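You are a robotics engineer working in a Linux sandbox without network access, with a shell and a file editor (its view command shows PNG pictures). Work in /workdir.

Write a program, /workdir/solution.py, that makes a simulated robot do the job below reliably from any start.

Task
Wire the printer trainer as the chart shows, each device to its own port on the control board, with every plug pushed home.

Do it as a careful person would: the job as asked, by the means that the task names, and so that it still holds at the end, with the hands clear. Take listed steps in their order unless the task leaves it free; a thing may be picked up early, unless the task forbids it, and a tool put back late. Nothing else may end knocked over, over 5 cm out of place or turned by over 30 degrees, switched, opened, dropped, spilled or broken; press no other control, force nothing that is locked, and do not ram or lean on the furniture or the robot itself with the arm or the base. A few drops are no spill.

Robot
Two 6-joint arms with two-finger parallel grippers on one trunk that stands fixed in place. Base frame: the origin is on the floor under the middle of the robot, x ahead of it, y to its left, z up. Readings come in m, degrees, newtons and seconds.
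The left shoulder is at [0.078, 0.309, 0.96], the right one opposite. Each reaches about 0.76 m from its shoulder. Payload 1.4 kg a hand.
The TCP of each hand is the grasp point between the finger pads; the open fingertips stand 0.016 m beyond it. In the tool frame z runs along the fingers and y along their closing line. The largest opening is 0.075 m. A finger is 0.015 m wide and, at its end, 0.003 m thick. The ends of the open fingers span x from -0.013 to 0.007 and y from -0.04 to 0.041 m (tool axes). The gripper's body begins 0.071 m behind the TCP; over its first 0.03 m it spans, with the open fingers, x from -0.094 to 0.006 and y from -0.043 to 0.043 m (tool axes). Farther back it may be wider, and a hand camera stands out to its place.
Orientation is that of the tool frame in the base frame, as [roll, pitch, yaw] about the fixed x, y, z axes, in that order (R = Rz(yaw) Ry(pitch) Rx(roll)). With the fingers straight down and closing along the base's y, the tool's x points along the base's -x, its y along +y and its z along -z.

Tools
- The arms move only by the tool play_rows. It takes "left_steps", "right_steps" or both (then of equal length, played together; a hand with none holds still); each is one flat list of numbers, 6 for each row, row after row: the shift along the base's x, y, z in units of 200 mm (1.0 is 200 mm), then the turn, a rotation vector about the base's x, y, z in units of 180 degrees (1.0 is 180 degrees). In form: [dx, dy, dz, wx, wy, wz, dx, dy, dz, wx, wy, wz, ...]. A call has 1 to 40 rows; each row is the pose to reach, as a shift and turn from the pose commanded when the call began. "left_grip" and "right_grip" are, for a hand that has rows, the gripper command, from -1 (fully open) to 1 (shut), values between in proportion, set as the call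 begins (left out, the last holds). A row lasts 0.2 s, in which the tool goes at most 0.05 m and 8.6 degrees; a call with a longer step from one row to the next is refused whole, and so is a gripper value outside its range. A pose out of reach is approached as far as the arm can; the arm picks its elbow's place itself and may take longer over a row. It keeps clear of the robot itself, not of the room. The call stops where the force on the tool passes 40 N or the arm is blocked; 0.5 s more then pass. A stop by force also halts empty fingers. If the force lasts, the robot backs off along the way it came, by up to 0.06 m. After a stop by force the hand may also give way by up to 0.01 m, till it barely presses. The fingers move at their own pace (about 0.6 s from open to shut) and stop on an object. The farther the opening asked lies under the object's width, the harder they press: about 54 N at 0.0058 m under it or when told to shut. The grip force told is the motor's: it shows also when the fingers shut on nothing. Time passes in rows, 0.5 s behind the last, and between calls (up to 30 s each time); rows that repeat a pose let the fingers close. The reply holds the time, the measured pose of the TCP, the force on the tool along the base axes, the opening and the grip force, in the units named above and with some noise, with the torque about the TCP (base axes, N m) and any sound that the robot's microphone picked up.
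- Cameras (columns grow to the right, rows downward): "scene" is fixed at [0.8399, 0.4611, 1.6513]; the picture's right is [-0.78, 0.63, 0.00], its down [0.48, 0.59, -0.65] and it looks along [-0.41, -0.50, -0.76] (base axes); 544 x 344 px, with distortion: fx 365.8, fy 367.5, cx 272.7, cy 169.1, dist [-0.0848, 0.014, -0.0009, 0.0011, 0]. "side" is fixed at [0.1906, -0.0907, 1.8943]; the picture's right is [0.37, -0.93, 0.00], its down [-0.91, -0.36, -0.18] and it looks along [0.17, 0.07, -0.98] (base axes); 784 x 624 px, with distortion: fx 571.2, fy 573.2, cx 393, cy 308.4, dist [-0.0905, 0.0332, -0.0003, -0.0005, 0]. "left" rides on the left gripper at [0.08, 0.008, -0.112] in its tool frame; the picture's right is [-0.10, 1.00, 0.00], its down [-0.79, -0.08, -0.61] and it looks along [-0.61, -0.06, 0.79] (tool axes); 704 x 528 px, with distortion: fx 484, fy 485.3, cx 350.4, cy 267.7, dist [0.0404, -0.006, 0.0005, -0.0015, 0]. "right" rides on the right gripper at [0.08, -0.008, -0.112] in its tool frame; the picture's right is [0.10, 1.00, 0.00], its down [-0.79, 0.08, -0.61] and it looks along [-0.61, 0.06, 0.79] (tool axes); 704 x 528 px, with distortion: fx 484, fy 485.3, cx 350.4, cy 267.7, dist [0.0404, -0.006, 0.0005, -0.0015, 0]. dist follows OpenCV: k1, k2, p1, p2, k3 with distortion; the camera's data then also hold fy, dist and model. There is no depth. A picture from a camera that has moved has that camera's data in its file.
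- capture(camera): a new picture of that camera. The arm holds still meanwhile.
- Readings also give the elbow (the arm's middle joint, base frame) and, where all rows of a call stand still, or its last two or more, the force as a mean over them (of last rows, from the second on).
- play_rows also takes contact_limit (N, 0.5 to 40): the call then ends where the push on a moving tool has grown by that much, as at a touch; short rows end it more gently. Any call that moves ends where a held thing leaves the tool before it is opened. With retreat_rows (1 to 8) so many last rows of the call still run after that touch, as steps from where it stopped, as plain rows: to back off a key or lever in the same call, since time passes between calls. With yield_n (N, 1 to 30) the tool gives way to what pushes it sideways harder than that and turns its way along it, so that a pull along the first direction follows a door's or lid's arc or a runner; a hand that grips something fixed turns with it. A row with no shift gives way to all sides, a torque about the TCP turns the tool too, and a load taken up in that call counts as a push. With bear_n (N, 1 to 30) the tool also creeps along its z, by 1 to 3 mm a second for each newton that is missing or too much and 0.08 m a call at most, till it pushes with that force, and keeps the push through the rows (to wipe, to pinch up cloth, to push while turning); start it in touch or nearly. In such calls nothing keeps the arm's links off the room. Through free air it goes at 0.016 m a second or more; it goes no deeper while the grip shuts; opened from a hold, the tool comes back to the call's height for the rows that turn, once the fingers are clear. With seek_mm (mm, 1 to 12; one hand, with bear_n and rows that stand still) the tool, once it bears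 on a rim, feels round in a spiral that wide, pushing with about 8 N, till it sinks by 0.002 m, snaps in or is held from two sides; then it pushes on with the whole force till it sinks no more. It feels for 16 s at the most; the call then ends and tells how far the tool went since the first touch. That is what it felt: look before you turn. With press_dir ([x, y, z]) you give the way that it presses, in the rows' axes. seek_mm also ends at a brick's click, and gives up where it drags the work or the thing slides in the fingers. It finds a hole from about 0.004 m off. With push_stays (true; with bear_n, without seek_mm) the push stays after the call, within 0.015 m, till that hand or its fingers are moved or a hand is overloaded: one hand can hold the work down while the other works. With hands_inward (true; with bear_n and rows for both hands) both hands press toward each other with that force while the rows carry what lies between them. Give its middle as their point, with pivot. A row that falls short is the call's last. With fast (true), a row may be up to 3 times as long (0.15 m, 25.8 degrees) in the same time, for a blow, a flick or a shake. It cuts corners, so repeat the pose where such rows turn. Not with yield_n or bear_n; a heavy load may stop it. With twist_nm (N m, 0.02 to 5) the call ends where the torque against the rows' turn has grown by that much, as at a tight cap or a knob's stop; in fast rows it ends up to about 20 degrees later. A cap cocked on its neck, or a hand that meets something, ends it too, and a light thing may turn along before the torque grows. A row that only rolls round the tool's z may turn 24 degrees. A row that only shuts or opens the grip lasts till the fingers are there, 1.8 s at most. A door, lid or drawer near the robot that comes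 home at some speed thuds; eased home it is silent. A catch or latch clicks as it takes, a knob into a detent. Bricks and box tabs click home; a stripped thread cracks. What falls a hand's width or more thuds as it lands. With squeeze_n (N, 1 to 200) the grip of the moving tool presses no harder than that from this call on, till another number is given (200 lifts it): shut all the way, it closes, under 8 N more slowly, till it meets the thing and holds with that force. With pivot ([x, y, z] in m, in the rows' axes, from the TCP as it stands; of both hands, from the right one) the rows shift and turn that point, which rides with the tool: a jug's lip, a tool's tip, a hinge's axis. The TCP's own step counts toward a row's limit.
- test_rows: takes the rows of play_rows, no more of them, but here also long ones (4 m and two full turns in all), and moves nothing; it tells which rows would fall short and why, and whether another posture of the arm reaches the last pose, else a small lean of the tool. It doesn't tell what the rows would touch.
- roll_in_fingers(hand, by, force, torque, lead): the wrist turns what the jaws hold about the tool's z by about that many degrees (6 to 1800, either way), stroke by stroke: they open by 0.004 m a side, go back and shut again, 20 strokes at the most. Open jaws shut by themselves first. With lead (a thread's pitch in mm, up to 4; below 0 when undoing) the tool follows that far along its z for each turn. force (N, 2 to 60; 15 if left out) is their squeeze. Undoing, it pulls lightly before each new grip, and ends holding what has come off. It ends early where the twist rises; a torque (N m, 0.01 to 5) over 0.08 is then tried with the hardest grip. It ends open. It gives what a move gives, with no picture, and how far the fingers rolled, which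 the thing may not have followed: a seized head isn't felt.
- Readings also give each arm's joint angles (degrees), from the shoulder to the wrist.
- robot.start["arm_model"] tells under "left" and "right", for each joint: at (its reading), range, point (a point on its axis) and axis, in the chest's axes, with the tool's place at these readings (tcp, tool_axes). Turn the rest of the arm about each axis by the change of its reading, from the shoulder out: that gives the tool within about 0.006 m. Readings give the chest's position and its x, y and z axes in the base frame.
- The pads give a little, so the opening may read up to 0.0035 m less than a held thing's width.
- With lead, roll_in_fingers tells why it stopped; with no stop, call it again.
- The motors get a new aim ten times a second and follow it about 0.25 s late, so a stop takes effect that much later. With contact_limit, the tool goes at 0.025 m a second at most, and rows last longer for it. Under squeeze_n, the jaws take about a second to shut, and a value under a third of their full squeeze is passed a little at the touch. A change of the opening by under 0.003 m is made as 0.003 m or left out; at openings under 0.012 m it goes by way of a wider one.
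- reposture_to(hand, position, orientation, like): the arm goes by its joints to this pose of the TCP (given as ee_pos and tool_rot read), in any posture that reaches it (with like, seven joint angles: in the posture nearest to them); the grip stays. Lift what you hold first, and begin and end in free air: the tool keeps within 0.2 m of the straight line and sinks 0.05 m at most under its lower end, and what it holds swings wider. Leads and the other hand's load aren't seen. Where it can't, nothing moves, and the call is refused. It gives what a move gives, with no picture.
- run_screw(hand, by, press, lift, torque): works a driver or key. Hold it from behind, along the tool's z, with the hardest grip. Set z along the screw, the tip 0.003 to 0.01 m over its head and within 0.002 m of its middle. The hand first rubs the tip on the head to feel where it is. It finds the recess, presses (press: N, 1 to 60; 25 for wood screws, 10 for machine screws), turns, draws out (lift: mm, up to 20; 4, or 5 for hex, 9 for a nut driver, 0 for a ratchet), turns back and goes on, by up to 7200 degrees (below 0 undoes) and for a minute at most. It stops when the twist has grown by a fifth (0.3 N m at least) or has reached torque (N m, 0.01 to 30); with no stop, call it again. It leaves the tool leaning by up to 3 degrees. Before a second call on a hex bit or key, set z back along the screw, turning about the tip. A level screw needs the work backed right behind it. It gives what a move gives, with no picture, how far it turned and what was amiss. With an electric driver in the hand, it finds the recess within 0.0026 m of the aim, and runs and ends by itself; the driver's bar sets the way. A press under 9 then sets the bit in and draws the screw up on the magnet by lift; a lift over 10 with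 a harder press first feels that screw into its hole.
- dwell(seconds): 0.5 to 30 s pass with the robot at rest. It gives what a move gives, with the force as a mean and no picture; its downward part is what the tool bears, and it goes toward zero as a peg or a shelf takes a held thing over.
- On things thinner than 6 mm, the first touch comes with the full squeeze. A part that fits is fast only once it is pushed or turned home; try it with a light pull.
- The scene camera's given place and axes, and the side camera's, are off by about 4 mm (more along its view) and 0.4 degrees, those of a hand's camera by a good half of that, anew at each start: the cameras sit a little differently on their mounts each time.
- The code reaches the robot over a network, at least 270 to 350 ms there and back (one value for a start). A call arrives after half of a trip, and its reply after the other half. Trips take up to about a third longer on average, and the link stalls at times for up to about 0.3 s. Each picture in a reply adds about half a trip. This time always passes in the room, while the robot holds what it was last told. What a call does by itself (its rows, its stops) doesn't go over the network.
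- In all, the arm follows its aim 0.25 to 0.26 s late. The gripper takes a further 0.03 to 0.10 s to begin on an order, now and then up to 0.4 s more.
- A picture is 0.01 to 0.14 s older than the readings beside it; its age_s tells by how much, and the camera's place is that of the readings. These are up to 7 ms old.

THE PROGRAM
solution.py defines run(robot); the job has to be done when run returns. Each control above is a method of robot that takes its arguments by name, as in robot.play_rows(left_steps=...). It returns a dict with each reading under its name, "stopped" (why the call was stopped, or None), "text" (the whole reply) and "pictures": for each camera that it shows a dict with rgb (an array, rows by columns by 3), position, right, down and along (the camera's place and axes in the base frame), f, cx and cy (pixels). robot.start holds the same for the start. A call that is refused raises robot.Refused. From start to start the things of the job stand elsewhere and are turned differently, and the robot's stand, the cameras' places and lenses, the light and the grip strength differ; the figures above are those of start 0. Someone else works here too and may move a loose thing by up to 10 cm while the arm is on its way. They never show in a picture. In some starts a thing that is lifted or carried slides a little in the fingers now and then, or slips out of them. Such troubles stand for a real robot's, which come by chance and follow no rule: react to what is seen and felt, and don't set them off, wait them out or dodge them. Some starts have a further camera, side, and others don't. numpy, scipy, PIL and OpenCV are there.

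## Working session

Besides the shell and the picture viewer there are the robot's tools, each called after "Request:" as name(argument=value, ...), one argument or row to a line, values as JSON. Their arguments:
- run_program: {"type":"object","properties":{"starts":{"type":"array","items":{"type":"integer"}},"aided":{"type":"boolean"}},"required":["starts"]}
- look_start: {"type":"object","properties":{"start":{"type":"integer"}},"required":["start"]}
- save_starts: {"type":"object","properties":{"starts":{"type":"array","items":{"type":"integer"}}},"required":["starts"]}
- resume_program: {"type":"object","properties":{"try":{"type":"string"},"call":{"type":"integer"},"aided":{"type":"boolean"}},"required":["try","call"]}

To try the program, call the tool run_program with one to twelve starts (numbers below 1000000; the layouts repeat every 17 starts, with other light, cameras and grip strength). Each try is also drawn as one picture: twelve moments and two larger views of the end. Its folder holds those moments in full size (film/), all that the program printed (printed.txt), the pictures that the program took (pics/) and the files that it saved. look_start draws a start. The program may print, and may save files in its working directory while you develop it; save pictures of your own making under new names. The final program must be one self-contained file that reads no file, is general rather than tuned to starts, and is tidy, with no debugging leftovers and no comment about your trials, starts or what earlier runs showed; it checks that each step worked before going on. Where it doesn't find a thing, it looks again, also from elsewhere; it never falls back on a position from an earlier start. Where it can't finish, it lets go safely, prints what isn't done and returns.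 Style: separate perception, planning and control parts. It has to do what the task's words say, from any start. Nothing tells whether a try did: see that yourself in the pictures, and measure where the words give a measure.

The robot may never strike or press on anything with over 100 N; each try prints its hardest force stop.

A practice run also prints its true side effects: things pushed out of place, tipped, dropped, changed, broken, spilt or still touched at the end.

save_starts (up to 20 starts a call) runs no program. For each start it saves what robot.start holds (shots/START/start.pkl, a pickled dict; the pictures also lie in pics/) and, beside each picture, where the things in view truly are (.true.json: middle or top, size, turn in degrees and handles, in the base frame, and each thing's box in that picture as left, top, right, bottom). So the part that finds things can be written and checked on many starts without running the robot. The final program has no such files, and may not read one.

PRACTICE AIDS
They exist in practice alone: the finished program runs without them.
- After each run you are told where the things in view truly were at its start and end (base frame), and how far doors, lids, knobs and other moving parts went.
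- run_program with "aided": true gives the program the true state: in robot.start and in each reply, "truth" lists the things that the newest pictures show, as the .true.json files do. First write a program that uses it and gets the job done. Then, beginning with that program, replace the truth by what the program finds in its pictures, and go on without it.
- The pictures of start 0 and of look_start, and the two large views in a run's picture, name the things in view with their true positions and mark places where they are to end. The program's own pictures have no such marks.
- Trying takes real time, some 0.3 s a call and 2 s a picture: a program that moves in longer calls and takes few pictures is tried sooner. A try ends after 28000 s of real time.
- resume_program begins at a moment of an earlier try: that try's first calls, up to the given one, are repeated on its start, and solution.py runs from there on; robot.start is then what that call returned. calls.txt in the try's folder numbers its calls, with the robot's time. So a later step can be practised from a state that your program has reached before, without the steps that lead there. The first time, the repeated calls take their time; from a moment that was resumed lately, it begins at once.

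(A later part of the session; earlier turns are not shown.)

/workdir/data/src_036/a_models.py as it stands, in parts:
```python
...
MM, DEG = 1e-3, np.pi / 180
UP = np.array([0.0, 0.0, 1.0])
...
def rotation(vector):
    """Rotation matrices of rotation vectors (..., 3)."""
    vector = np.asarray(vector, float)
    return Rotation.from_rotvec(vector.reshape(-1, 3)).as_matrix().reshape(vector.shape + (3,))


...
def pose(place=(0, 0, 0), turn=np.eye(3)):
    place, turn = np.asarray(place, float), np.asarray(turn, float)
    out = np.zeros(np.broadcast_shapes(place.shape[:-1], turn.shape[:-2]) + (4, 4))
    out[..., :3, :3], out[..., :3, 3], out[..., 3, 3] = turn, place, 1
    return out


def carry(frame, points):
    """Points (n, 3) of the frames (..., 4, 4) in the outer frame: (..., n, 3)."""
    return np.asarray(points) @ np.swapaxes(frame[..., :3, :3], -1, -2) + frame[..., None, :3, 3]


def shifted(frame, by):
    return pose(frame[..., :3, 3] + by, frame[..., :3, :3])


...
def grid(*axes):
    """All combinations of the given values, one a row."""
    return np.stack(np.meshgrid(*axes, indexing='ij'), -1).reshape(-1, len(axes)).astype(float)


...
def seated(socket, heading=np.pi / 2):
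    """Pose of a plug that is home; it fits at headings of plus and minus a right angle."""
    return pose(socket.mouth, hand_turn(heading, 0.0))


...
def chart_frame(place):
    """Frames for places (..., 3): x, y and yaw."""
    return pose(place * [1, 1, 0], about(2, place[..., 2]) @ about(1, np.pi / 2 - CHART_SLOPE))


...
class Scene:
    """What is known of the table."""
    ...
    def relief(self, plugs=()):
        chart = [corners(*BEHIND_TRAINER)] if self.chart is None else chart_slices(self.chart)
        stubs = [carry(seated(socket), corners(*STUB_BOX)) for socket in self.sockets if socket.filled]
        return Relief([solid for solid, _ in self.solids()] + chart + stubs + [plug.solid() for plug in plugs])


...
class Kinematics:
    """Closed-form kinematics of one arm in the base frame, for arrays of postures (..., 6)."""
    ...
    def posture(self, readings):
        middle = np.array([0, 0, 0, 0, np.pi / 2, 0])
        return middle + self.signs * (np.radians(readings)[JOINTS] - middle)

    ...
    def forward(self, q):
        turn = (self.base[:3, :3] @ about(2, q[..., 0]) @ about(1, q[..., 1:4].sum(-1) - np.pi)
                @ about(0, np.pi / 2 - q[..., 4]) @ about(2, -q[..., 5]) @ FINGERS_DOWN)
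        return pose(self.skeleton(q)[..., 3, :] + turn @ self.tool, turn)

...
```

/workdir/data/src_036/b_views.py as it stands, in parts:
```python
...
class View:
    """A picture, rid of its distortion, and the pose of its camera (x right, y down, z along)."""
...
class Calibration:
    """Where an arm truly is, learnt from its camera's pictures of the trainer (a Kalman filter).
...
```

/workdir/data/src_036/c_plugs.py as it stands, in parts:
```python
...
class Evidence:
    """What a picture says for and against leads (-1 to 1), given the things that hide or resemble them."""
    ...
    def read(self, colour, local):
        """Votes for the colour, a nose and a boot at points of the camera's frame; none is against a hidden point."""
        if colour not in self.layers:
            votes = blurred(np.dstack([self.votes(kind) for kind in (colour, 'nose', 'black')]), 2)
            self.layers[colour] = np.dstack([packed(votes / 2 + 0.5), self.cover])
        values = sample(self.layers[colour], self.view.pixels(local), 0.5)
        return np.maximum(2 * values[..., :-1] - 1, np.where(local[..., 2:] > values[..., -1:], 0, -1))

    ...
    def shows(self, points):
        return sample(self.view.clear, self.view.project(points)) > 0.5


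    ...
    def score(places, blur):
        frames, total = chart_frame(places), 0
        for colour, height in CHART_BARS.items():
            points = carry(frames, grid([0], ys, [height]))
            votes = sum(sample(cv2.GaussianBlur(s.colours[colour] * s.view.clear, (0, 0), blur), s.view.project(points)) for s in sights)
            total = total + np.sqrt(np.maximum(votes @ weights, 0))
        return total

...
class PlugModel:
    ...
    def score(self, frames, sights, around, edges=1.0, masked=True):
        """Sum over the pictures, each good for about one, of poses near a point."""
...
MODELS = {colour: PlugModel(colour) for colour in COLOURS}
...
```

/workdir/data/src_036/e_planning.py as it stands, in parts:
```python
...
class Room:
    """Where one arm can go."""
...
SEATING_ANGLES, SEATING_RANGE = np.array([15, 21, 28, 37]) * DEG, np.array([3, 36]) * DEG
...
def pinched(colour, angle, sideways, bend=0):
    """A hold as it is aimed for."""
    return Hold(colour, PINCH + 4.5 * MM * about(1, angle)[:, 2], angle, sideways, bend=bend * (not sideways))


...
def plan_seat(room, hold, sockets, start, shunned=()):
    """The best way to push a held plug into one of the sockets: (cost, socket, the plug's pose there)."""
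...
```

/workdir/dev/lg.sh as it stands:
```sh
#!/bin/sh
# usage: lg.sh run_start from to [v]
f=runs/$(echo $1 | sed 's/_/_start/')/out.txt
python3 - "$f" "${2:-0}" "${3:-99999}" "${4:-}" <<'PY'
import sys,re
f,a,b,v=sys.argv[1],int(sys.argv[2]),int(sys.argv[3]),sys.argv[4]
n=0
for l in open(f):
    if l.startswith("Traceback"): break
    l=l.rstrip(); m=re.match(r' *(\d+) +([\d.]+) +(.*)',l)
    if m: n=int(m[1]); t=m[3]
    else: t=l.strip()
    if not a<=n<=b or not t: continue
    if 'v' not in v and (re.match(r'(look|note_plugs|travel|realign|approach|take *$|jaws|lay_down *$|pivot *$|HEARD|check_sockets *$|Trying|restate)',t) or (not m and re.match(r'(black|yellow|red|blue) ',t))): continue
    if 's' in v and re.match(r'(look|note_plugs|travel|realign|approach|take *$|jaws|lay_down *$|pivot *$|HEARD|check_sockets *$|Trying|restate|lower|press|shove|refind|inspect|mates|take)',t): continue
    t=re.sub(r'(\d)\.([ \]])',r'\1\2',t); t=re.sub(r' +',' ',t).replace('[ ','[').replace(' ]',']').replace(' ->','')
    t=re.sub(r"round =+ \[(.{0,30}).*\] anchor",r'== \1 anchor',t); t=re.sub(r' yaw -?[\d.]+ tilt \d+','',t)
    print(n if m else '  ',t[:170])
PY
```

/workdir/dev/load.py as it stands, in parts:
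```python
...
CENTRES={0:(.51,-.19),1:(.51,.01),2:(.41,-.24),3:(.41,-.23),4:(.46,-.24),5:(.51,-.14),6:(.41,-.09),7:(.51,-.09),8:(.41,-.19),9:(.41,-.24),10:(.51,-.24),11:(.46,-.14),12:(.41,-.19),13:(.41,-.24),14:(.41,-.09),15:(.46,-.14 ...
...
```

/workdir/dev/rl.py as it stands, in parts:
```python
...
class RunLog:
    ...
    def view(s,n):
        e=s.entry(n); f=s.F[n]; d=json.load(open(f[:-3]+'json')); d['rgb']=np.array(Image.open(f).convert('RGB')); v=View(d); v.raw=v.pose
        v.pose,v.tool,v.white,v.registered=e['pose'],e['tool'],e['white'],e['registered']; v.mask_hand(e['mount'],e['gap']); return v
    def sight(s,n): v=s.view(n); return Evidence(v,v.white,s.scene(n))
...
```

```bash
cd /workdir; for f in runs/03[56]_start*/out.txt; do grep -A22 "UNPLUG cost" $f | grep "UNPLUG\|jaws ->\|inspect ->\|!!" | cut -c1-130 | sed 's/  */ /g' | awk -v f=$(echo $f | cut -c6-17) '{print f, $0}'; done | head -90; grep -n "WIDER\|PAD_GIVE" src/a_models.py | head; sed -n '/^class Socket/,/^def make_connections/p' src/a_models.py; sed -n '/^def seated/,/^$/p' src/a_models.py
```

```text
035_start18/  426 977.1 choose_move -> left UNPLUG cost 9.5 hold [-0.4 0. 13.2] 21.0
035_start18/  433 996.0 jaws -> gap 16.4
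035_start18/  435 998.3 inspect -> hold [-0.7 0.1 12.9] 21.7 G q40.16 tip [-53.3 -2.1 68.4] gap 16.0 [err [ 0.4 -0.1 0.4] yaw 180.0
035_start18/  442 1014.8 inspect -> hold [-0.8 0.1 13. ] 20.6 G q38.17 tip [-48.5 0.9 49.3] gap 16.0 [err [-0.3 0. 0.5] yaw 179.0 t
035_start19/  322 676.4 choose_move -> right UNPLUG cost 12.5 hold [-0.4 0. 13.2] 21.0
035_start19/  330 695.4 jaws -> gap 16.6
035_start19/  332 697.6 inspect -> hold [-3.7 -0.5 11.8] 16.9 q40.80 tip [-57.5 81. 57.6] gap 15.9 [err [-0.3 -0.2 -0.4] yaw 180.0 t
035_start19/  338 707.5 inspect -> hold [-3.9 0. 12.4] 17.9 G q41.33 tip [-15.7 87.4 11.8] gap 15.9 [err [-0.5 0.7 0.8] yaw 180.0
035_start19/  345 724.0 inspect -> hold [-3.8 -0.1 12. ] 21.2 G q44.25 tip [-53.8 74.2 41.7] gap 15.9 [err [-0.2 0.5 0.4] yaw -179.0 
035_start19/  411 861.8 choose_move -> right UNPLUG cost 11.5 hold [-0.4 0. 13.2] 21.0
035_start19/  420 884.5 jaws -> gap 16.3
035_start19/  422 886.7 inspect -> hold [-3.4 0.1 12. ] 16.8 q41.58 tip [-55.1 81.9 58.7] gap 15.9 [err [-0.1 -0.2 0.6] yaw 179.0 t
035_start19/  428 896.7 inspect -> hold [-3.8 0.1 12.7] 18.1 G q41.75 tip [-16.6 62. 11.7] gap 15.9 [err [-0.6 0.5 0.7] yaw 179.0
035_start19/  435 912.7 inspect -> hold [-3.9 -0.1 12.4] 19.5 G q46.71 tip [-54.3 35.6 41.2] gap 15.9 [err [0.3 0.4 0. ] yaw -179.0 til
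035_start23/  281 625.6 choose_move -> left UNPLUG cost 11.5 hold [-0.4 0. 13.2] 21.0
035_start23/  289 645.8 jaws -> gap 16.6
035_start23/  291 648.0 inspect -> hold [-2.2 -0.3 12.2] 19.9 G q41.46 tip [-54.5 78.3 64.9] gap 16.0 [err [-0.6 0.6 0.9] yaw 1.0 t
035_start23/  298 665.0 inspect -> hold [-2.1 0.4 12.3] 19.3 G q47.78 tip [-52.8 81.6 41.5] gap 16.0 [err [0.5 0.4 1.6] yaw -1.0 tilt 
035_start23/  314 697.7 choose_move -> left UNPLUG cost 12.5 hold [-0.4 0. 13.2] 21.0
035_start23/  326 727.8 jaws -> gap 16.6
035_start23/  328 730.1 inspect -> hold [-2.9 -0.4 11.1] 22.8 q35.62 tip [-58.8 82. 54.5] gap 16.0 [err [-0.5 -0.7 0.5] yaw 0.0 til
035_start23/  334 740.8 inspect -> hold [-3.2 -0.5 11.4] 21.6 G q43.52 tip [-14.8 97.5 11.7] gap 16.0 [err [-0.7 -0.9 0.7] yaw 1.0 t
035_start23/  341 757.0 inspect -> hold [-3.1 0.3 11.4] 21.8 G q44.33 tip [-49.6 81.7 42.4] gap 16.0 [err [ 0.7 -0.7 0.3] yaw -1.0 ti
035_start27/  366 770.9 choose_move -> right UNPLUG cost 11.5 hold [-0.4 0. 13.2] 21.0
035_start27/  376 798.7 jaws -> gap 16.5
035_start27/  378 800.9 inspect -> hold [-1.9 0.1 12.8] 18.0 G q41.82 tip [-54.2 82.5 65.7] gap 16.1 [err [-0.2 0.6 -0.3] yaw 180.0
035_start27/  385 816.8 inspect -> hold [-1.8 0.2 12.3] 21.0 G q49.78 tip [-47.9 77.4 41.8] gap 16.1 [err [0.4 0.5 0.5] yaw -179.0 til
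035_start27/  400 843.7 inspect -> hold [-2. 0.4 13.2] 19.2 G q41.44 tip [-18.5 97.2 11.8] gap 16.1 [err [-0.2 0.8 -0.3] yaw 180.0
036_start34/  703 1562.3 choose_move -> right UNPLUG cost 11.5 hold [-0.4 0. 13.2] 21.0
036_start34/  712 1582.4 jaws -> gap 16.5
036_start34/  714 1584.7 inspect -> hold [-0.9 0.6 12.5] 22.6 G q49.76 tip [-52.7 82.1 65.8] gap 16.0 [err [ 0.1 -0.6 0.8] yaw 180.0
036_start34/  721 1600.9 inspect -> hold [-0.9 0.8 12.7] 21.9 G q40.64 tip [-49.4 81.8 43.8] gap 16.0 [err [-0.2 -0.1 0.8] yaw -178.0 
036_start34/  734 1624.7 !! inspect the plug does not sit well in the fingers
036_start35/  789 1762.8 choose_move -> right UNPLUG cost 9.7 hold [ 0.1 0. 13. ] 28.0
036_start35/  801 1793.8 jaws -> gap 18.0
036_start35/  803 1796.2 inspect -> hold [ 1.8 -0.4 14.1] 28.2 G q38.29 tip [-57.9 38.9 58.8] gap 16.2 [err [ 0.2 1. -0.2] yaw -179.
036_start35/  810 1813.4 inspect -> hold [ 1.6 -1. 14.1] 27.6 G q46.01 tip [-53.7 36.1 42.4] gap 16.2 [err [ 0.7 1.3 -0.5] yaw -179.0 
036_start35/  821 1835.9 !! press the right arm was stopped
036_start36/  344 775.2 choose_move -> right UNPLUG cost 11.5 hold [-0.4 0. 13.2] 21.0
036_start36/  354 803.4 jaws -> gap 16.6
036_start36/  356 805.6 inspect -> hold [-1.1 0.3 13. ] 19.7 G q37.24 tip [-55.8 81.9 56.8] gap 15.9 [err [ 0.4 1.6 -0.2] yaw 0.0 t
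036_start36/  363 821.8 inspect -> hold [-1. 0.1 12.9] 20.5 G q32.90 tip [-51.6 76.6 43.5] gap 15.9 [err [ 0.8 1.2 -0.6] yaw 1.0 til
036_start36/  691 1556.6 choose_move -> right UNPLUG cost 11.5 hold [-0.4 0. 13.2] 21.0
036_start36/  699 1575.4 jaws -> gap 16.6
036_start36/  701 1577.6 inspect -> hold [-1.6 0.6 12.9] 18.8 G q33.81 tip [-60.7 40.5 57.6] gap 15.9 [err [-0.3 0.8 -0.4] yaw 0.0 t
036_start36/  708 1594.2 inspect -> hold [-1.4 0.8 12.6] 20.7 G q42.83 tip [-51.5 35.2 41.7] gap 15.9 [err [-0. 1.1 -0.5] yaw 1.0 til
036_start36/  719 1613.5 inspect -> hold [-0.9 0.6 11.6] 19.6 G q41.96 tip [-7.5 94. 13.1] gap 15.9 [err [-0.6 0.4 0.4] yaw 0.0 tilt
036_start36/ 1114 2496.2 choose_move -> right UNPLUG cost 13.5 hold [-0.4 0. 13.2] 21.0
036_start36/ 1122 2515.3 jaws -> gap 12.6
036_start36/ 1124 2517.5 inspect -> hold [ 0.1 0.5 12.2] 27.2 G q35.92 tip [-53. -41. 65.2] gap 11.8 [err [-0.2 0.8 1.1] yaw 0.0 t
036_start38/ 1325 2799.8 choose_move -> right UNPLUG cost 10.5 hold [-0.4 0. 13.2] 21.0
036_start38/ 1336 2825.3 jaws -> gap 16.6
036_start38/ 1338 2827.5 inspect -> hold [-0.9 1.2 13.4] 18.3 G q41.79 tip [19.2 1.5 52.1] gap 16.0 [err [-0.6 1.8 0. ] yaw 180.0 ti
036_start38/ 1338 2827.5 !! pivot this hand cannot get the plug to its socket
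036_start40/  382 903.8 choose_move -> right UNPLUG cost 11.5 hold [-0.4 0. 13.2] 21.0
036_start40/  392 932.1 jaws -> gap 16.4
036_start40/  394 934.5 inspect -> hold [-0.5 0. 13.4] 19.8 G q39.42 tip [-53.7 2.8 60.9] gap 16.0 [err [-0.7 0.3 0.9] yaw -180.
036_start40/  401 951.2 inspect -> hold [-0.4 -0.2 13.1] 21.3 G q49.49 tip [-54.8 -2.7 40.7] gap 16.0 [err [-0.4 0.1 0.6] yaw -178.0 
036_start40/  790 1807.9 choose_move -> right UNPLUG cost 11.5 hold [-0.4 0. 13.2] 21.0
036_start40/  797 1824.8 jaws -> gap 12.6
036_start40/  799 1827.1 inspect -> hold [ 0. -0.2 13.9] 19.1 G q35.74 tip [-62.6 -40.3 53.3] gap 12.0 [err [-0.1 2.2 -0.7] yaw -180.
036_start40/  806 1843.7 inspect -> hold [-0.2 0.3 13.6] 19.8 G q39.61 tip [-60.8 -47.4 34.8] gap 12.2 [err [-0.4 1.4 -1.6] yaw -177.0 
036_start40/  809 1849.9 !! press the right arm was stopped
036_start40/  817 1862.0 inspect -> hold [ 1.3 -0.6 11.3] 19.6 G q39.12 tip [-15.2 -80.8 13.7] gap 12.0 [err [-1.4 0.5 1.1] yaw -177.
036_start40/ 1004 2255.8 choose_move -> right UNPLUG cost 11.5 hold [-0.4 0. 13.2] 21.0
036_start40/ 1014 2280.4 jaws -> gap 14.6
036_start40/ 1016 2282.8 inspect -> hold [ 4.6 -1.2 10.8] 49.1 q41.86 tip [-58.7 -94.2 59.2] gap 12.4 [no truth]
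036_start40/ 1022 2293.4 inspect -> hold [ 2.8 -1.1 14.3] 42.6 G q37.50 tip [-24.4 -73. 12.9] gap 12.4 [no truth]
036_start40/ 1026 2304.4 inspect -> hold [ 2.7 -0.9 14. ] 43.8 G q46.15 tip [ -31.2 -209.6 6.9] gap 12.0 [no truth]
036_start40/ 1111 2489.2 choose_move -> right UNPLUG cost 8.5 hold [-0.4 0. 13.2] 21.0
036_start40/ 1120 2510.6 jaws -> gap 12.6
036_start40/ 1122 2512.9 inspect -> hold [ 0.4 -0.3 13.5] 22.1 G q35.79 tip [ 25.1 -163.4 55.4] gap 12.0 [err [ 0.9 1.8 -0.6] yaw 18
036_start40/ 1129 2529.6 inspect -> hold [ 0.4 -0.1 13.5] 22.1 G q40.66 tip [-54.5 -43.4 40.9] gap 12.0 [err [-0.4 2.1 -1.4] yaw -178.0 
036_start40/ 1167 2620.8 choose_move -> right UNPLUG cost 11.5 hold [-0.4 0. 13.2] 21.0
036_start40/ 1177 2643.0 jaws -> gap 12.6
036_start40/ 1179 2645.3 inspect -> hold [-2.8 0.1 11.5] 21.4 G q36.08 tip [-58. -39.5 57.2] gap 12.0 [err [0.1 1.7 0.2] yaw -180.0 t
036_start40/ 1186 2661.9 inspect -> hold [-2.8 -0. 11.6] 20.8 G q40.04 tip [-53.5 -40.5 42.9] gap 12.0 [err [-0.4 0.7 -0.3] yaw -178.0 
036_start40/ 1381 3085.2 choose_move -> right UNPLUG cost 14.5 hold [-0.4 0. 13.2] 21.0
036_start40/ 1390 3109.2 jaws -> gap 12.4
036_start40/ 1392 3111.5 inspect -> hold [-1. -0.1 13.1] 19.2 G q34.50 tip [-54.2 -77.5 59.4] gap 12.0 [no truth]
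036_start42/  169 438.4 choose_move -> right UNPLUG cost 11.5 hold [-0.4 0. 13.2] 21.0
036_start42/  179 465.8 jaws -> gap 16.3
036_start42/  181 468.1 inspect -> hold [-1.7 -0.9 12.9] 18.2 G q45.71 tip [-55.7 121.2 58.9] gap 16.0 [err [0.4 0.4 0.8] yaw 180.0 ti
036_start42/  188 484.4 inspect -> hold [-1.6 -0.7 12.6] 20.0 G q47.54 tip [-55.4 112.6 39.5] gap 16.0 [err [ 0. -0.3 0.3] yaw -179.0 
036_start42/  213 563.5 choose_move -> right UNPLUG cost 12.5 hold [-0.4 0. 13.2] 21.0
036_start42/  221 589.1 jaws -> gap 16.6
036_start42/  223 591.3 inspect -> hold [-2.1 -0.3 12.3] 19.7 G q46.96 tip [-56.4 121.5 61.6] gap 16.0 [err [-0.5 1.1 0.6] yaw 179.0
036_start42/  230 607.8 inspect -> hold [-2. -0.5 12. ] 21.6 G q47.23 tip [-55.2 114.3 39.6] gap 16.0 [err [0.3 0.5 0.3] yaw -179.0 til
036_start42/ 1265 2786.8 choose_move -> right UNPLUG cost 11.5 hold [-0.4 0. 13.2] 21.0
036_start42/ 1274 2809.7 jaws -> gap 12.5
120:WIDER = {'black': 4.05 * MM, 'yellow': 0, 'blue': 0, 'red': 0}  # four pins against two
132:        return np.array([4.25 * MM + WIDER[self.colour] / 2, 3.15 * MM])
135:        return np.array([8.85 * MM + WIDER[self.colour] / 2, 8.1 * MM])
171:COLOURS = list(WIDER)
175:    return 13 * MM + WIDER[colour]
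184:    half = np.array([6 * MM, 8 * MM + WIDER[colour]]) / 2
336:PAD_GIVE = 1.1 * MM  # of both pads together, at full squeeze
class Socket:
    name: str
    colour: str
    mouth: np.ndarray
    filled: bool = False
    free_end: np.ndarray = None  # where the other end of the lead in it was left, while that is loose

    def hole(self):
        return np.array([4.25 * MM + WIDER[self.colour] / 2, 3.15 * MM])

    def shell(self):
        return np.array([8.85 * MM + WIDER[self.colour] / 2, 8.1 * MM])


def make_connections():
def seated(socket, heading=np.pi / 2):
    """Pose of a plug that is home; it fits at headings of plus and minus a right angle."""
    return pose(socket.mouth, hand_turn(heading, 0.0))
```

```bash
cd /workdir; cat > dev/t45.py <<'E'
import sys; a=sys.argv[1:]; sys.argv=['x']
exec(open('/workdir/dev/rl.py').read())
import time
DZ=np.arange(-2,8.1,.5); G=grid(DZ,[-6,-3,0,3,6],[-8,-4,0,4,8]); out=[]
for name in a[1:]:
    R=RunLog(name); t=time.time()
    for e in R.L:
        if not any(k in e['stack'] for k in ('search','check_sockets','locate_chart')) or not e['registered'] or e['n']<500: continue
        v=None; eye=e['pose'][:3,3]
        for i,s in enumerate(Scene().sockets):
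            p=s.mouth+9.5*MM*UP; loc=carry(inv(e['pose']),[p])[0]
            if norm(loc)>.3 or loc[2]<.05 or abs(loc[0]/loc[2])>.68 or abs(loc[1]/loc[2])>.5: continue
            if v is None: v=R.view(e['n']); sight=Evidence(v,v.white,Scene())
            if not sight.shows(p): continue
            base=seated(s); F=shifted(pose(s.mouth,rotation(np.c_[G[:,1:],0*G[:,0]]*DEG))@pose(-s.mouth)@base,np.outer(G[:,0],UP)*MM)
            sc=[MODELS[s.colour].score(F,[sight],p,edges=k) for k in (0,1)]
            out.append(dict(run=name,n=e['n'],i=i,eye=eye-p,filled=e['filled'][i],whole=sight.shows(np.array([p+10*MM*UP,p-10*MM*UP])).all(),area=sc[0].astype(np.float32),edge=(2*sc[1]-sc[0]).astype(np.float32),stack=e['stack']))
    print(name,len(out),time.time()-t,flush=True)
pickle.dump(out,open(a[0],'wb'))
E
python3 dev/t45.py data/seat_c.pkl 036_34 036_38 036_45 036_36 & python3 dev/t45.py data/seat_d.pkl 036_42 036_35 036_46 036_40; wait
```

```text
036_34 133 8.45142412185669
036_42 172 9.89825701713562
036_35 292 7.3867433071136475
036_38 387 12.900866985321045
036_45 506 7.016358852386475
036_46 523 12.618694305419922
036_40 766 13.225358486175537
036_36 737 15.5469331741333
```

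```bash
cd /workdir; cat > dev/t46.py <<'E'
import pickle,numpy as np,itertools
from numpy.linalg import norm
np.set_printoptions(precision=2,suppress=True,linewidth=200)
D=pickle.load(open('data/seat_c.pkl','rb'))+pickle.load(open('data/seat_d.pkl','rb'))
DZ=np.arange(-2,8.1,.5); G=np.array(list(itertools.product(DZ,[-6,-3,0,3,6],[-8,-4,0,4,8]))); home=np.flatnonzero((G==0).all(1))[0]
prior=-.004*((G[:,1]/3)**2+(G[:,2]/4)**2)
for d in D: d['el']=np.degrees(np.arccos(d['eye'][2]/norm(d['eye']))); d['bad']=(d['run'],d['i']) in (('036_42',5),('036_35',4)) or d['run']=='036_38' and d['i']==6 and d['n']>1300
rng=np.random.default_rng(0)
for k in (1,2,3,5):
  for filled in (True,False):
    Q=[];W=[]
    for key,g in itertools.groupby(sorted(D,key=lambda d:(d['run'],d['i'])),key=lambda d:(d['run'],d['i'])):
        g=[d for d in g if d['filled']==filled and not d['bad']]
        for _ in range(20 if len(g)>=k else 0):
            c=rng.choice(len(g),k,replace=False)
            A,E=(np.mean([g[j][x] for j in c],0) for x in ('area','edge')); s=.5*A+.5*E
            Q.append((s[home],(s+prior).max(),A[home],E[home])); W.append(key)
    Q=np.array(Q); print(k,filled,len(Q),*[np.percentile(Q[:,j],[0.2,2,10,50,90,98,99.8]) for j in range(2)])
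    if k==3: o=np.argsort(Q[:,1]*(1 if filled else -1))[:25]; print('    ',sorted(set(W[j] for j in o)))
E
python3 dev/t46.py
```

```text
1 True 1940 [-0.19 -0.    0.23  0.52  0.74  0.85  0.92] [-0.12  0.09  0.31  0.59  0.8   0.91  0.96]
1 False 1200 [-0.53 -0.49 -0.4  -0.27 -0.14 -0.08  0.01] [-0.36 -0.28 -0.22 -0.12 -0.    0.04  0.12]
2 True 1880 [-0.06  0.18  0.28  0.5   0.68  0.78  0.85] [-0.03  0.23  0.35  0.57  0.73  0.82  0.88]
2 False 960 [-0.45 -0.4  -0.37 -0.28 -0.17 -0.06 -0.01] [-0.32 -0.28 -0.25 -0.16 -0.08  0.06  0.07]
3 True 1800 [0.11 0.23 0.31 0.5  0.67 0.75 0.8 ] [0.14 0.26 0.38 0.56 0.7  0.77 0.87]
     [('036_34', 6), ('036_38', 1), ('036_40', 6), ('036_40', 8), ('036_45', 4), ('036_46', 4), ('036_46', 8), ('036_46', 10)]
3 False 860 [-0.42 -0.42 -0.35 -0.29 -0.2  -0.09 -0.09] [-0.31 -0.31 -0.24 -0.18 -0.12 -0.05 -0.03]
     [('036_34', 8), ('036_36', 9)]
5 True 1620 [0.18 0.27 0.34 0.49 0.65 0.71 0.74] [0.19 0.31 0.4  0.54 0.67 0.72 0.78]
5 False 620 [-0.36 -0.35 -0.32 -0.27 -0.21 -0.17 -0.13] [-0.28 -0.26 -0.23 -0.19 -0.14 -0.09 -0.04]
```

```bash
cd /workdir; cat dev/t32.py | head -30; sed -n '/^class Scene/,/^def /p' src/a_models.py; sed -n '/^class Relief/,/^class Scene/p' src/a_models.py; sed -n '/^def plan_pivot/,/^# ----/p' src/e_planning.py
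```

```text
exec(open('/workdir/dev/rl.py').read().split("if __name__")[0])
def rooms(n):
    st=pickle.load(open('/workdir/shots/%d/start.pkl'%n,'rb')); out={}
    for h in ('right','left'):
        k=Kinematics(st,h); q=k.posture(st[h+'_joint angles']); mount=inv(k.forward(q))@View(st['pictures'][h]).pose
        c=Calibration(k,pose([*CENTRES[n],.74]),mount); out[h]=c
    return out
if __name__=='__main__' and sys.argv[0].endswith('t32.py'):
  print(len(WALLS.spot))
  for n in (1,2,10,6):
    for fill in (0,6):
      sc=Scene(); sc.chart=chart_frame(np.array([.19,0,0]))
      for s in sc.sockets[:fill]: s.filled=True
      for h,c in rooms(n).items():
        room=Room(c,sc.relief()); o=[]
        for th,side,y in ((70,0,.2),(95,0,.2),(75,1,.2),(95,1,.2),(75,1,-.2)):
            hold=pinched('black',th*DEG,bool(side)); t=time.time()
            cost,w=plan_pivot(room,hold,21*DEG,np.array([-.05,y,.03]),sc.sockets[1],None,lambda p:0*p[...,0],lambda t:0)
            o.append('%.1f %s %d/%d'%(cost,(w.spot*1e3).round().astype(int),w.heading/DEG,w.stoop/DEG) if np.isfinite(cost) else '-')
        print(n,fill,h[0],' | '.join(o))
  print(time.time()-t)
class Scene:
    """What is known of the table."""

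    def __init__(self):
        self.connections = make_connections()
        self.sockets = [socket for pair in self.connections for socket in pair]
        self.chart = None
        self.loose = []

    def solids(self):
        """What stands on the trainer: (corners, the colour of lead that it could be taken for)."""
        solids = [(corners(*box), colour) for box, colour in fixtures(self.sockets)]
        for socket in self.sockets:
            if socket.filled:
                solids += [(carry(seated(socket), corners(*body_box(socket.colour))), socket.colour),
                           (carry(seated(socket), corners(*BOOT_BOX)), 'black')]
        return solids

    def relief(self, plugs=()):
        chart = [corners(*BEHIND_TRAINER)] if self.chart is None else chart_slices(self.chart)
        stubs = [carry(seated(socket), corners(*STUB_BOX)) for socket in self.sockets if socket.filled]
        return Relief([solid for solid, _ in self.solids()] + chart + stubs + [plug.solid() for plug in plugs])


class Relief:
    """Heights over the table, as a map."""
    STEP, LOW, SHAPE = 2 * MM, np.array([-0.5, -0.8]), (500, 800)

    def __init__(self, solids):
        self.map = np.zeros(self.SHAPE, np.float32)
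        for solid in sorted(solids, key=lambda points: points[:, 2].max()):
            cells = np.round((solid[:, :2] - self.LOW) / self.STEP).astype(np.int32)
            cv2.fillConvexPoly(self.map, cv2.convexHull(np.ascontiguousarray(cells[:, ::-1])), float(solid[:, 2].max()))
        self.widened = {0: self.map}

    def clearance(self, points, margin=0):
        """How far points are above whatever lies within the margin around them."""
        cells = round(margin / self.STEP)
        if cells not in self.widened:
            self.widened[cells] = cv2.dilate(self.map, cv2.getStructuringElement(cv2.MORPH_ELLIPSE, (2 * cells + 1,) * 2))
        index = np.clip((points[..., :2] - self.LOW) / self.STEP + 0.5, 0, np.array(self.SHAPE) - 1).astype(int)
        return points[..., 2] - self.widened[cells][index[..., 0], index[..., 1]]


# ---------------------------------------------------------------------------------------- robot

JOINTS = [0, 1, 3, 4, 5, 6]
LEAST_ELBOW = 32 * DEG  # any straighter, and the joints' friction reads as a force that stops the arm
FINGERS_DOWN = np.diag([-1.0, 1.0, -1.0])
# Sections of a finger: tool z, its thickness there, and the tool x of its sloping edge.
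FINGER = np.array([[16, 3, -9], [0, 5.5, -22], [-14, 9, -35], [-48, 23, -70], [-71, 25, -94]]) * MM
FINGER_EDGE = 6 * MM
PAD_GIVE = 1.1 * MM  # of both pads together, at full squeeze
PINCH = np.array([-2, 0, 9]) * MM  # middle of the finger pads' ends
SWIVEL = np.array([-8, 0, 7]) * MM  # a lightly held plug turns about this point


def hand_turn(heading, lean, roll=0.0):
class Relief:
    """Heights over the table, as a map."""
    STEP, LOW, SHAPE = 2 * MM, np.array([-0.5, -0.8]), (500, 800)

    def __init__(self, solids):
        self.map = np.zeros(self.SHAPE, np.float32)
        for solid in sorted(solids, key=lambda points: points[:, 2].max()):
            cells = np.round((solid[:, :2] - self.LOW) / self.STEP).astype(np.int32)
            cv2.fillConvexPoly(self.map, cv2.convexHull(np.ascontiguousarray(cells[:, ::-1])), float(solid[:, 2].max()))
        self.widened = {0: self.map}

    def clearance(self, points, margin=0):
        """How far points are above whatever lies within the margin around them."""
        cells = round(margin / self.STEP)
        if cells not in self.widened:
            self.widened[cells] = cv2.dilate(self.map, cv2.getStructuringElement(cv2.MORPH_ELLIPSE, (2 * cells + 1,) * 2))
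        index = np.clip((points[..., :2] - self.LOW) / self.STEP + 0.5, 0, np.array(self.SHAPE) - 1).astype(int)
        return points[..., 2] - self.widened[cells][index[..., 0], index[..., 1]]


# ---------------------------------------------------------------------------------------- robot

JOINTS = [0, 1, 3, 4, 5, 6]
LEAST_ELBOW = 32 * DEG  # any straighter, and the joints' friction reads as a force that stops the arm
FINGERS_DOWN = np.diag([-1.0, 1.0, -1.0])
# Sections of a finger: tool z, its thickness there, and the tool x of its sloping edge.
FINGER = np.array([[16, 3, -9], [0, 5.5, -22], [-14, 9, -35], [-48, 23, -70], [-71, 25, -94]]) * MM
FINGER_EDGE = 6 * MM
PAD_GIVE = 1.1 * MM  # of both pads together, at full squeeze
PINCH = np.array([-2, 0, 9]) * MM  # middle of the finger pads' ends
SWIVEL = np.array([-8, 0, 7]) * MM  # a lightly held plug turns about this point


def hand_turn(heading, lean, roll=0.0):
    """Tool axes with the camera looking toward the heading; a positive lean raises the camera's side."""
    return about(2, heading) @ about(0, roll) @ FINGERS_DOWN @ about(1, lean)


def finger_sections(gap, side):
    """Corners (sections, 4, 3) of one finger in the tool frame."""
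    return np.array([[[x, side * (gap / 2 + y), z] for x in (FINGER_EDGE, back) for y in (0, thick)]
                     for z, thick, back in FINGER])


class Kinematics:
    """Closed-form kinematics of one arm in the base frame, for arrays of postures (..., 6)."""

    def __init__(self, start, hand):
        model = start['arm_model'][hand]
        points, axes = np.array(model['point'])[JOINTS], np.array(model['axis'])[JOINTS]
        tool_axes = np.array(model['tool_axes'])
        across = unit(np.cross(points[3] - points[2], points[1] - points[2]))
        # The two arms count some joints the opposite way; postures here count alike for both.
        self.signs = np.sign((axes * [UP, across, across, across, np.cross(across, tool_axes[2]),
                                      tool_axes[2]]).sum(1))
        at = self.posture(model['at'])
        self.limits = np.sort([self.posture(ends) for ends in np.array(model['range']).T], 0)
        chest = pose(start['chest position'], squared_up(np.array(start['chest axes']).T))
        self.base = chest @ pose(points[0])
        wrist = points[4] + axes[4] * ((points[5] - points[4]) @ axes[4])
        flat = (np.array([*points[1:4], wrist]) - points[0]) @ about(2, at[0])
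        flat = flat[:, 0] + 1j * flat[:, 2]
        self.shoulder = flat[0]
        self.links = np.diff(flat) * np.exp(1j * np.cumsum(at[1:4]))
        self.tool = tool_axes @ (model['tcp'] - wrist)

    def posture(self, readings):
        middle = np.array([0, 0, 0, 0, np.pi / 2, 0])
        return middle + self.signs * (np.radians(readings)[JOINTS] - middle)

    def readings(self, q):
        middle = np.array([0, 0, 0, 0, np.pi / 2, 0])
        return np.insert(np.degrees(middle + self.signs * (q - middle)), 2, 0)

    def skeleton(self, q):
        """Shoulder, elbow, end of the forearm and wrist: (..., 4, 3)."""
        steps = self.links * np.exp(-1j * np.cumsum(q[..., 1:4], -1))
        flat = self.shoulder + np.concatenate([0 * steps[..., :1], np.cumsum(steps, -1)], -1)
        points = np.stack([flat.real * np.cos(q[..., :1]), flat.real * np.sin(q[..., :1]), flat.imag], -1)
        return points @ self.base[:3, :3].T + self.base[:3, 3]

    def forward(self, q):
        turn = (self.base[:3, :3] @ about(2, q[..., 0]) @ about(1, q[..., 1:4].sum(-1) - np.pi)
                @ about(0, np.pi / 2 - q[..., 4]) @ about(2, -q[..., 5]) @ FINGERS_DOWN)
        return pose(self.skeleton(q)[..., 3, :] + turn @ self.tool, turn)

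    def inverse(self, tool):
        """Postures for tool poses; NaN where the arm is too short.  Joint limits are not looked at."""
        tool = inv(self.base) @ tool
        wrist = tool[..., :3, 3] - tool[..., :3, :3] @ self.tool
        swing = np.arctan2(wrist[..., 1], wrist[..., 0])
        m = about(2, -swing) @ tool[..., :3, :3] @ FINGERS_DOWN
        pitch = np.pi + np.arctan2(m[..., 0, 2], m[..., 2, 2])
        span = (norm(wrist[..., :2], axis=-1) + 1j * wrist[..., 2] - self.shoulder
                - self.links[2] * np.exp(-1j * pitch))
        upper, fore = self.links[:2]
        cosine = (abs(span) ** 2 - abs(upper) ** 2 - abs(fore) ** 2) / (2 * abs(upper * fore))
        elbow = np.arccos(np.where(abs(cosine) < 1, cosine, np.nan)) + np.angle(fore / upper)
        shoulder = np.angle(upper + fore * np.exp(-1j * elbow)) - np.angle(span)
        return np.stack([swing, shoulder, elbow, pitch - shoulder - elbow,
                         np.pi / 2 + np.arcsin(np.clip(m[..., 1, 2], -1, 1)),
                         -np.arctan2(m[..., 1, 0], m[..., 1, 1])], -1)

    def jacobian(self, q, point=(0, 0, 0)):
        """Motion (..., 6, joints) of a point of the tool frame."""
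        frames = self.forward(q[..., None, :] + np.eye(7, 6, -1) * 1e-6) @ pose(point)
        return np.swapaxes(offset(frames[..., 1:, :, :], frames[..., :1, :, :]), -1, -2) / 1e-6

    def weight_torque(self, q):
        postures = q[..., None, :] + np.eye(7, 6, -1) * 1e-6
        heights = self.skeleton(postures)[..., 2]
        hand = (self.forward(postures) @ [-0.044, 0, -0.11, 1])[..., 2]
        energy = 9.81 * ((heights[..., 1:] + heights[..., :-1]) / 2 @ [1.47, 0.98, 0.47] + hand)
        return (energy[..., :1] - energy[..., 1:]) / 1e-6
def plan_pivot(room, hold, angle, start, socket, anchor, crowding, bias):
    """The best spot for tipping a held plug to an angle on its way to a socket: (cost, wall)."""
    ways, lip = level(WALLS.heading), hold.lip(hold.angle)
    first, last = (shifted(WALLS.against(hold, stage), ways * back) for stage, back in ((hold.angle, 7 * MM), (angle, 1 * MM)))
    lever = (first[:, :3, :3] @ (SWIVEL - lip))[:, 2]
    costs = room.strain(first) + room.strain(last) + bias(first) + 20 * (1 - (ways * WALLS.normal).sum(1))
    costs += 8 * norm(WALLS.spot - start, axis=1) + 2 * norm(WALLS.spot - socket.mouth, axis=1)
    costs += ramp(lever, 15 * MM, 0) * np.interp(WALLS.slide, [2 * MM, 4 * MM], [5, 2]) + 1.5 * (WALLS.slide < 2.2 * MM)
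    costs += tether(first @ hold.frame(), anchor) + 2.5 * (hold.sideways and hold.colour == 'black') * (WALLS.slide < 3 * MM)
    usable = np.flatnonzero(np.isfinite(costs))
    walls, first, last = WALLS[usable], first[usable], last[usable]
    run_up = walls.spot[:, None] + grid(np.arange(6, 40, 6), [-8, 0, 8], [-2]) * MM @ np.swapaxes(about(2, walls.heading), 1, 2)
    hand = np.minimum(*(room.clearance(tools, hold.width()) for tools in (first, last)))
    plug = room.relief.clearance(carry(first, Plug(hold.colour, hold.frame()).solid())).min(1)
    free = np.min([hand, plug + 3 * MM, room.relief.clearance(run_up[:, 3:9]).min(1)], 0)
    costs[usable] += np.where(free > 0, 2 * ramp(free, 4 * MM, 0) + 3 * crowding(run_up).mean(1), np.inf)
    return costs.min(), WALLS[costs.argmin()]


# ---------------------------------------------------------------------------------------- grasps
```

```bash
cd /workdir; cat > dev/t47.py <<'E'
exec(open('/workdir/dev/t32.py').read().split("if __name__==")[0]+open('/workdir/dev/t32.py').read().split('\n',1)[1].split("if __name__==")[0]) if 0 else None
exec(open('/workdir/dev/rl.py').read().split("if __name__")[0])
def rooms(n):
    st=pickle.load(open('/workdir/shots/%d/start.pkl'%n,'rb')); out={}
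    for h in ('right','left'):
        k=Kinematics(st,h); q=k.posture(st[h+'_joint angles']); mount=inv(k.forward(q))@View(st['pictures'][h]).pose
        c=Calibration(k,pose([*CENTRES[n],.74]),mount); out[h]=c
    return out
print('      '+' '.join('%-9s'%s.name[:9] for s in Scene().sockets))
for n in range(17):
    C=rooms(n); o=[]
    for i in range(14):
        sc=Scene(); sc.chart=chart_frame(np.array([.19,0,0]))
        for s in sc.sockets: s.filled=s is not sc.sockets[i]
        rel=sc.relief(); t=''
        for h,c in C.items():
            room=Room(c,rel)
            for side in (False,True):
                ok=[np.isfinite(plan_seat(room,pinched(sc.sockets[i].colour,a,side),[sc.sockets[i]],0*UP)[0]) for a in SEATING_ANGLES]
                t+='%x'%sum(k<<j for j,k in enumerate(ok)) if any(ok) else '.'
            t+=' '
        o.append('%-9s'%t)
    print('%2d    '%n+' '.join(o))
E
python3 dev/t47.py; sh dev/lg.sh 036_38 1336 1470 s | cut -c1-150 | head -40
```

```text
      port X    X MOTOR   port Y    Y MOTOR   port Z    Z MOTOR   port E    EXTRUDER  port STOP END STOP  port FAN  FAN       port HEAT HEATER   
 0    ff c.     ff ..     ff 8.     ff ..     ff ..     ce ..     ff ..     ff ..     ff ..     fe ..     ff ..     fe ..     ff ..     ff ..    
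 1    .8 ff     .8 e8     8e ff     ff ..     cf fe     .. fe     ff fc     8e 8.     ff f.     ff ..     ff c.     .. fc     ff 8.     ee 8.    
 2    ff c.     ff ..     ff 8.     ff ..     ff ..     ff c.     ff ..     ff ..     ff ..     ff ..     ff ..     ff 8.     ff ..     ff ..    
 3    ff e.     ff ..     ff 8.     ff ..     ff ..     ff e.     ff ..     ff ..     ff ..     ff ..     ff ..     ff 8.     ff ..     ff ..    
 4    ff 8.     ff ..     ff ..     ff ..     ff ..     ff 8.     ff ..     ff ..     ff ..     ff ..     ff ..     ff ..     ff ..     ff ..    
 5    ff e8     ff ..     ff c.     ff ..     ff 8.     .c c8     ff ..     ff ..     ff ..     ff ..     ff ..     ee 8.     ff ..     ff ..    
 6    ff ff     ff f8     ff ff     ff ..     ff fe     cf ff     ff f8     ff c.     ff e.     ff ..     ff 8.     ff fc     ff ..     ff 8.    
 7    ef fe     cf ..     ff f8     ff ..     ff c.     .8 f8     ff 8.     ff ..     ff 8.     ff ..     ff ..     8c c.     ff ..     ff ..    
 8    ff fc     ff 8.     ff e.     ff ..     ff 8.     ff fc     ff ..     ff ..     ff ..     ff ..     ff ..     ff e.     ff ..     ff ..    
 9    ff c.     ff ..     ff 8.     ff ..     ff ..     ff c.     ff ..     ff ..     ff ..     ff ..     ff ..     ff 8.     ff ..     ff ..    
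10    ff ..     ff ..     ff ..     ff ..     ff ..     ff ..     ff ..     ff ..     ff ..     fe ..     ff ..     ff ..     ff ..     ff ..    
11    ff fe     ff 8.     ff f8     ff ..     ff c.     cf fc     ff 8.     ff ..     ff ..     ff ..     ff ..     ff e.     ff ..     ff ..    
12    ff fc     ff ..     ff e.     ff ..     ff 8.     ff fc     ff ..     ff ..     ff ..     ff ..     ff ..     ff e.     ff ..     ff ..    
13    ff c.     ff ..     ff 8.     ff ..     ff ..     ff c.     ff ..     ff ..     ff ..     ff ..     ff ..     ff 8.     ff ..     ff ..    
14    ff ff     ff f8     ff ff     ff ..     ff fe     cf ff     ff f8     ff c.     ff e.     ff ..     ff 8.     ff fc     ff ..     ff 8.    
15    ff fe     ff 8.     ff f8     ff ..     ff c.     cf fc     ff 8.     ff ..     ff ..     ff ..     ff ..     ff e.     ff ..     ff ..    
16    ef fe     cf ..     ff f8     ff ..     ff c.     .8 f8     ff 8.     ff ..     ff 8.     ff ..     ff ..     8c c.     ff ..     ff ..    
1338 unplug True
1338 !! pivot this hand cannot get the plug to its socket
1340 sink 11 False
1346 lay_down black [-10 135 33] [-60 44 0] q0.00/ [err [-9.5 0.2 8.2]]
1346 == 'port E' anchor None
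1353 search 3 views 1 found
1353 choose_move right [0 135 25] cost 7.6 [110 -5 -15] hold [2.6 0 14] 73.6 side open 33
1360 !! approach the plug has turned away
1360 == 'port E' anchor None
1367 search 3 views 1 found
1367 choose_move right [-1 136 23] cost 11.4 [73 15 -15] hold [-45.9 0 16.7] -81.1 open 20 CABLE
1379 sink 11 True
1385 lay_down black [-31 164 26] [-60 -3 -1] q0.00/ [no truth]
1385 == 'port E' anchor None
1392 search 3 views 1 found
1392 choose_move right [-17 140 23] cost 9.0 [-25 -15 15] hold [3.4 -0 12.2] 91.8 open 41
1395 !! approach the plug has turned away
1395 == 'port E' anchor None
1400 search 2 views 1 found
1400 choose_move right [-12 141 25] cost 9.3 [42 -35 0] hold [4.6 -0 12.3] 86.1 open 41
1420 feel -1.2 wall [-102 200 6] 90
1423 swivel goal 21 hold [-9.1 1.6 23.1] 14.8
1426 !! pivot this hand cannot get the plug to its socket
1428 sink 11 False
1434 lay_down black [-90 183 24] [-140 1 0] q0.00/ [err [1.3 2.1 -3.5]]
1434 == 'port E' anchor None
1439 search 2 views 1 found
1439 choose_move right [-91 181 29] cost 8.4 [65 5 0] hold [2.4 -0 10.1] 75.6 open 41
1452 !! pivot this hand cannot get the plug to its socket
1454 sink 11 True
1460 lay_down black [-52 178 26] [-40 0 -0] q0.00/ [err [4.4 2.1 4.5]]
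1460 == 'port E' anchor None
1465 search 2 views 1 found
1465 choose_move left [-56 177 23] cost 8.9 [-84 -5 0] hold [-5.8 0 11.9] -58.3 open 41
```

```bash
cd /workdir; cat dev/ed.py; sed -n 270,284p src/g_task.py; sed -n 1,60p src/a_models.py; sed -n '/^class Plug/,/^class Scene/p' src/a_models.py
```

```text
def edit(path,*pairs):
    path='/workdir/'+path; s=open(path).read()
    for a,b in zip(pairs[::2],pairs[1::2]):
        if isinstance(a,tuple):
            i=s.index(a[0]); j=s.index(a[1],i+1) if a[1] else len(s); s=s[:i]+b+s[j:]
        else:
            assert s.count(a)==1,(path,s.count(a),a); s=s.replace(a,b)
    open(path,'w').write(s)
        seen, relief = realign_plug(plug, sight), self.relief(plug)
        if seen.quality > 0.45:
            return seen
        places = resting_places(relief, plug.middle() - 0.08, plug.middle() + 0.08, 30 * MM)
        found = [other for other in find_plugs(plug.colour, [sight], places, relief, 1) if other.quality > seen.quality + 0.2]
        if not found and seen.quality < 0.2:
            self.phantoms.append(plug.middle())
            raise Setback('the plug is not where it was seen')
        return found[0] if found else seen

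    def approach(self, plug, grasp, sockets, anchor):
        """Brings the open fingers just over a plug, following it if it shifts; gives the plug and its grasp."""
        arm, room, height = self.arm, Room(self.arm.calibration, self.relief(plug)), 32 * MM
        arm.travel(room.relief, grasp.above(height), FREE_HEIGHT, opening=grasp.opening)
        for _ in range(0 if grasp.by_cable else 7):
"""Wires the printer trainer: every lead joins a device to its own port, as the chart shows.

Each plug is picked up as it lies, tipped in the fingers against an edge of the trainer until it
points along them, and pushed into its socket until it snaps.

Parts: models, perception, planning, control, task.  Lengths are in m, angles in rad.  Unless said
otherwise, poses are in the trainer's frame: origin on the table under the middle of its plate, x away
from the robot, y to the left, z up.
"""
import copy
import itertools
from contextlib import suppress
from dataclasses import dataclass, replace

import cv2
import numpy as np
from numpy.linalg import inv, norm
from scipy.spatial.distance import cdist
from scipy.spatial.transform import Rotation

MM, DEG = 1e-3, np.pi / 180
UP = np.array([0.0, 0.0, 1.0])


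class Setback(Exception):
    """A step did not come off as planned."""


# ======================================================================================== MODELS
# ---------------------------------------------------------------------------------------- geometry

def rotation(vector):
    """Rotation matrices of rotation vectors (..., 3)."""
    vector = np.asarray(vector, float)
    return Rotation.from_rotvec(vector.reshape(-1, 3)).as_matrix().reshape(vector.shape + (3,))


def about(axis, angle):
    """Rotation matrices about the axis 0, 1 or 2."""
    return rotation(np.asarray(angle, float)[..., None] * np.eye(3)[axis])


def pose(place=(0, 0, 0), turn=np.eye(3)):
    place, turn = np.asarray(place, float), np.asarray(turn, float)
    out = np.zeros(np.broadcast_shapes(place.shape[:-1], turn.shape[:-2]) + (4, 4))
    out[..., :3, :3], out[..., :3, 3], out[..., 3, 3] = turn, place, 1
    return out


def carry(frame, points):
    """Points (n, 3) of the frames (..., 4, 4) in the outer frame: (..., n, 3)."""
    return np.asarray(points) @ np.swapaxes(frame[..., :3, :3], -1, -2) + frame[..., None, :3, 3]


def shifted(frame, by):
    return pose(frame[..., :3, 3] + by, frame[..., :3, :3])


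def nudged(frame, step):
    """The frame shifted by step[:3] and turned about its own origin by step[3:]."""
class Plug:
    """A loose plug as last seen."""
    colour: str
    frame: np.ndarray
    quality: float = 0.0
    bend: float = 0.0  # its lead bends back on the right of the nose (1) or on the left (-1), where that matters

    def middle(self):
        return plug_middle(self.frame)

    def solid(self):
        return carry(self.frame, np.r_[corners(*body_box(self.colour)), corners(*nose_box(self.colour))])


@dataclass
class Hold:
    """A plug in the fingers: the middle of its body in the tool frame, and its angle from the fingers.

    The angle is positive with the nose toward the camera's side.
    """
    colour: str
    middle: np.ndarray
    angle: float
    sideways: bool = False  # held by its wide faces
    gauged: bool = False  # its distance from the camera is known well
    bend: float = 0.0  # the side of the tool's y on which its lead bends back, where that matters

    def middles(self, steps):
        return SWIVEL + about(1, steps[..., 3]) @ (self.middle - SWIVEL) + steps[..., :3]

    def frame(self, steps=np.zeros(4)):
        """The plug's pose in the tool frame, after it has slid by steps[:3] and swivelled by steps[3]."""
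        turn = about(1, self.angle + steps[..., 3]) @ about(2, self.sideways * np.pi / 2)
        return pose(self.middles(steps), turn) @ pose([0, 0, BODY_LENGTH / 2])

    def moved(self, step):
        return replace(self, middle=self.middles(step), angle=self.angle + step[3], gauged=False)

    def turned(self, angle):
        return self.moved(np.array([0, 0, 0, angle - self.angle]))

    def tip(self):
        return carry(self.frame(), [[0, 0, NOSE_LENGTH]])[0]

    def lip(self, angle):
        """The middle of the nose's last edge on the camera's side, with the plug swivelled to these angles."""
        corner = np.array([nose_box(self.colour)[1, int(self.sideways)], 0, BODY_LENGTH / 2 + NOSE_LENGTH])
        return self.middles(np.multiply.outer(angle - self.angle, [0, 0, 0, 1])) + about(1, angle) @ corner

    def width(self):
        return PLUG_THICKNESS if self.sideways else plug_width(self.colour)


class Scene:
```

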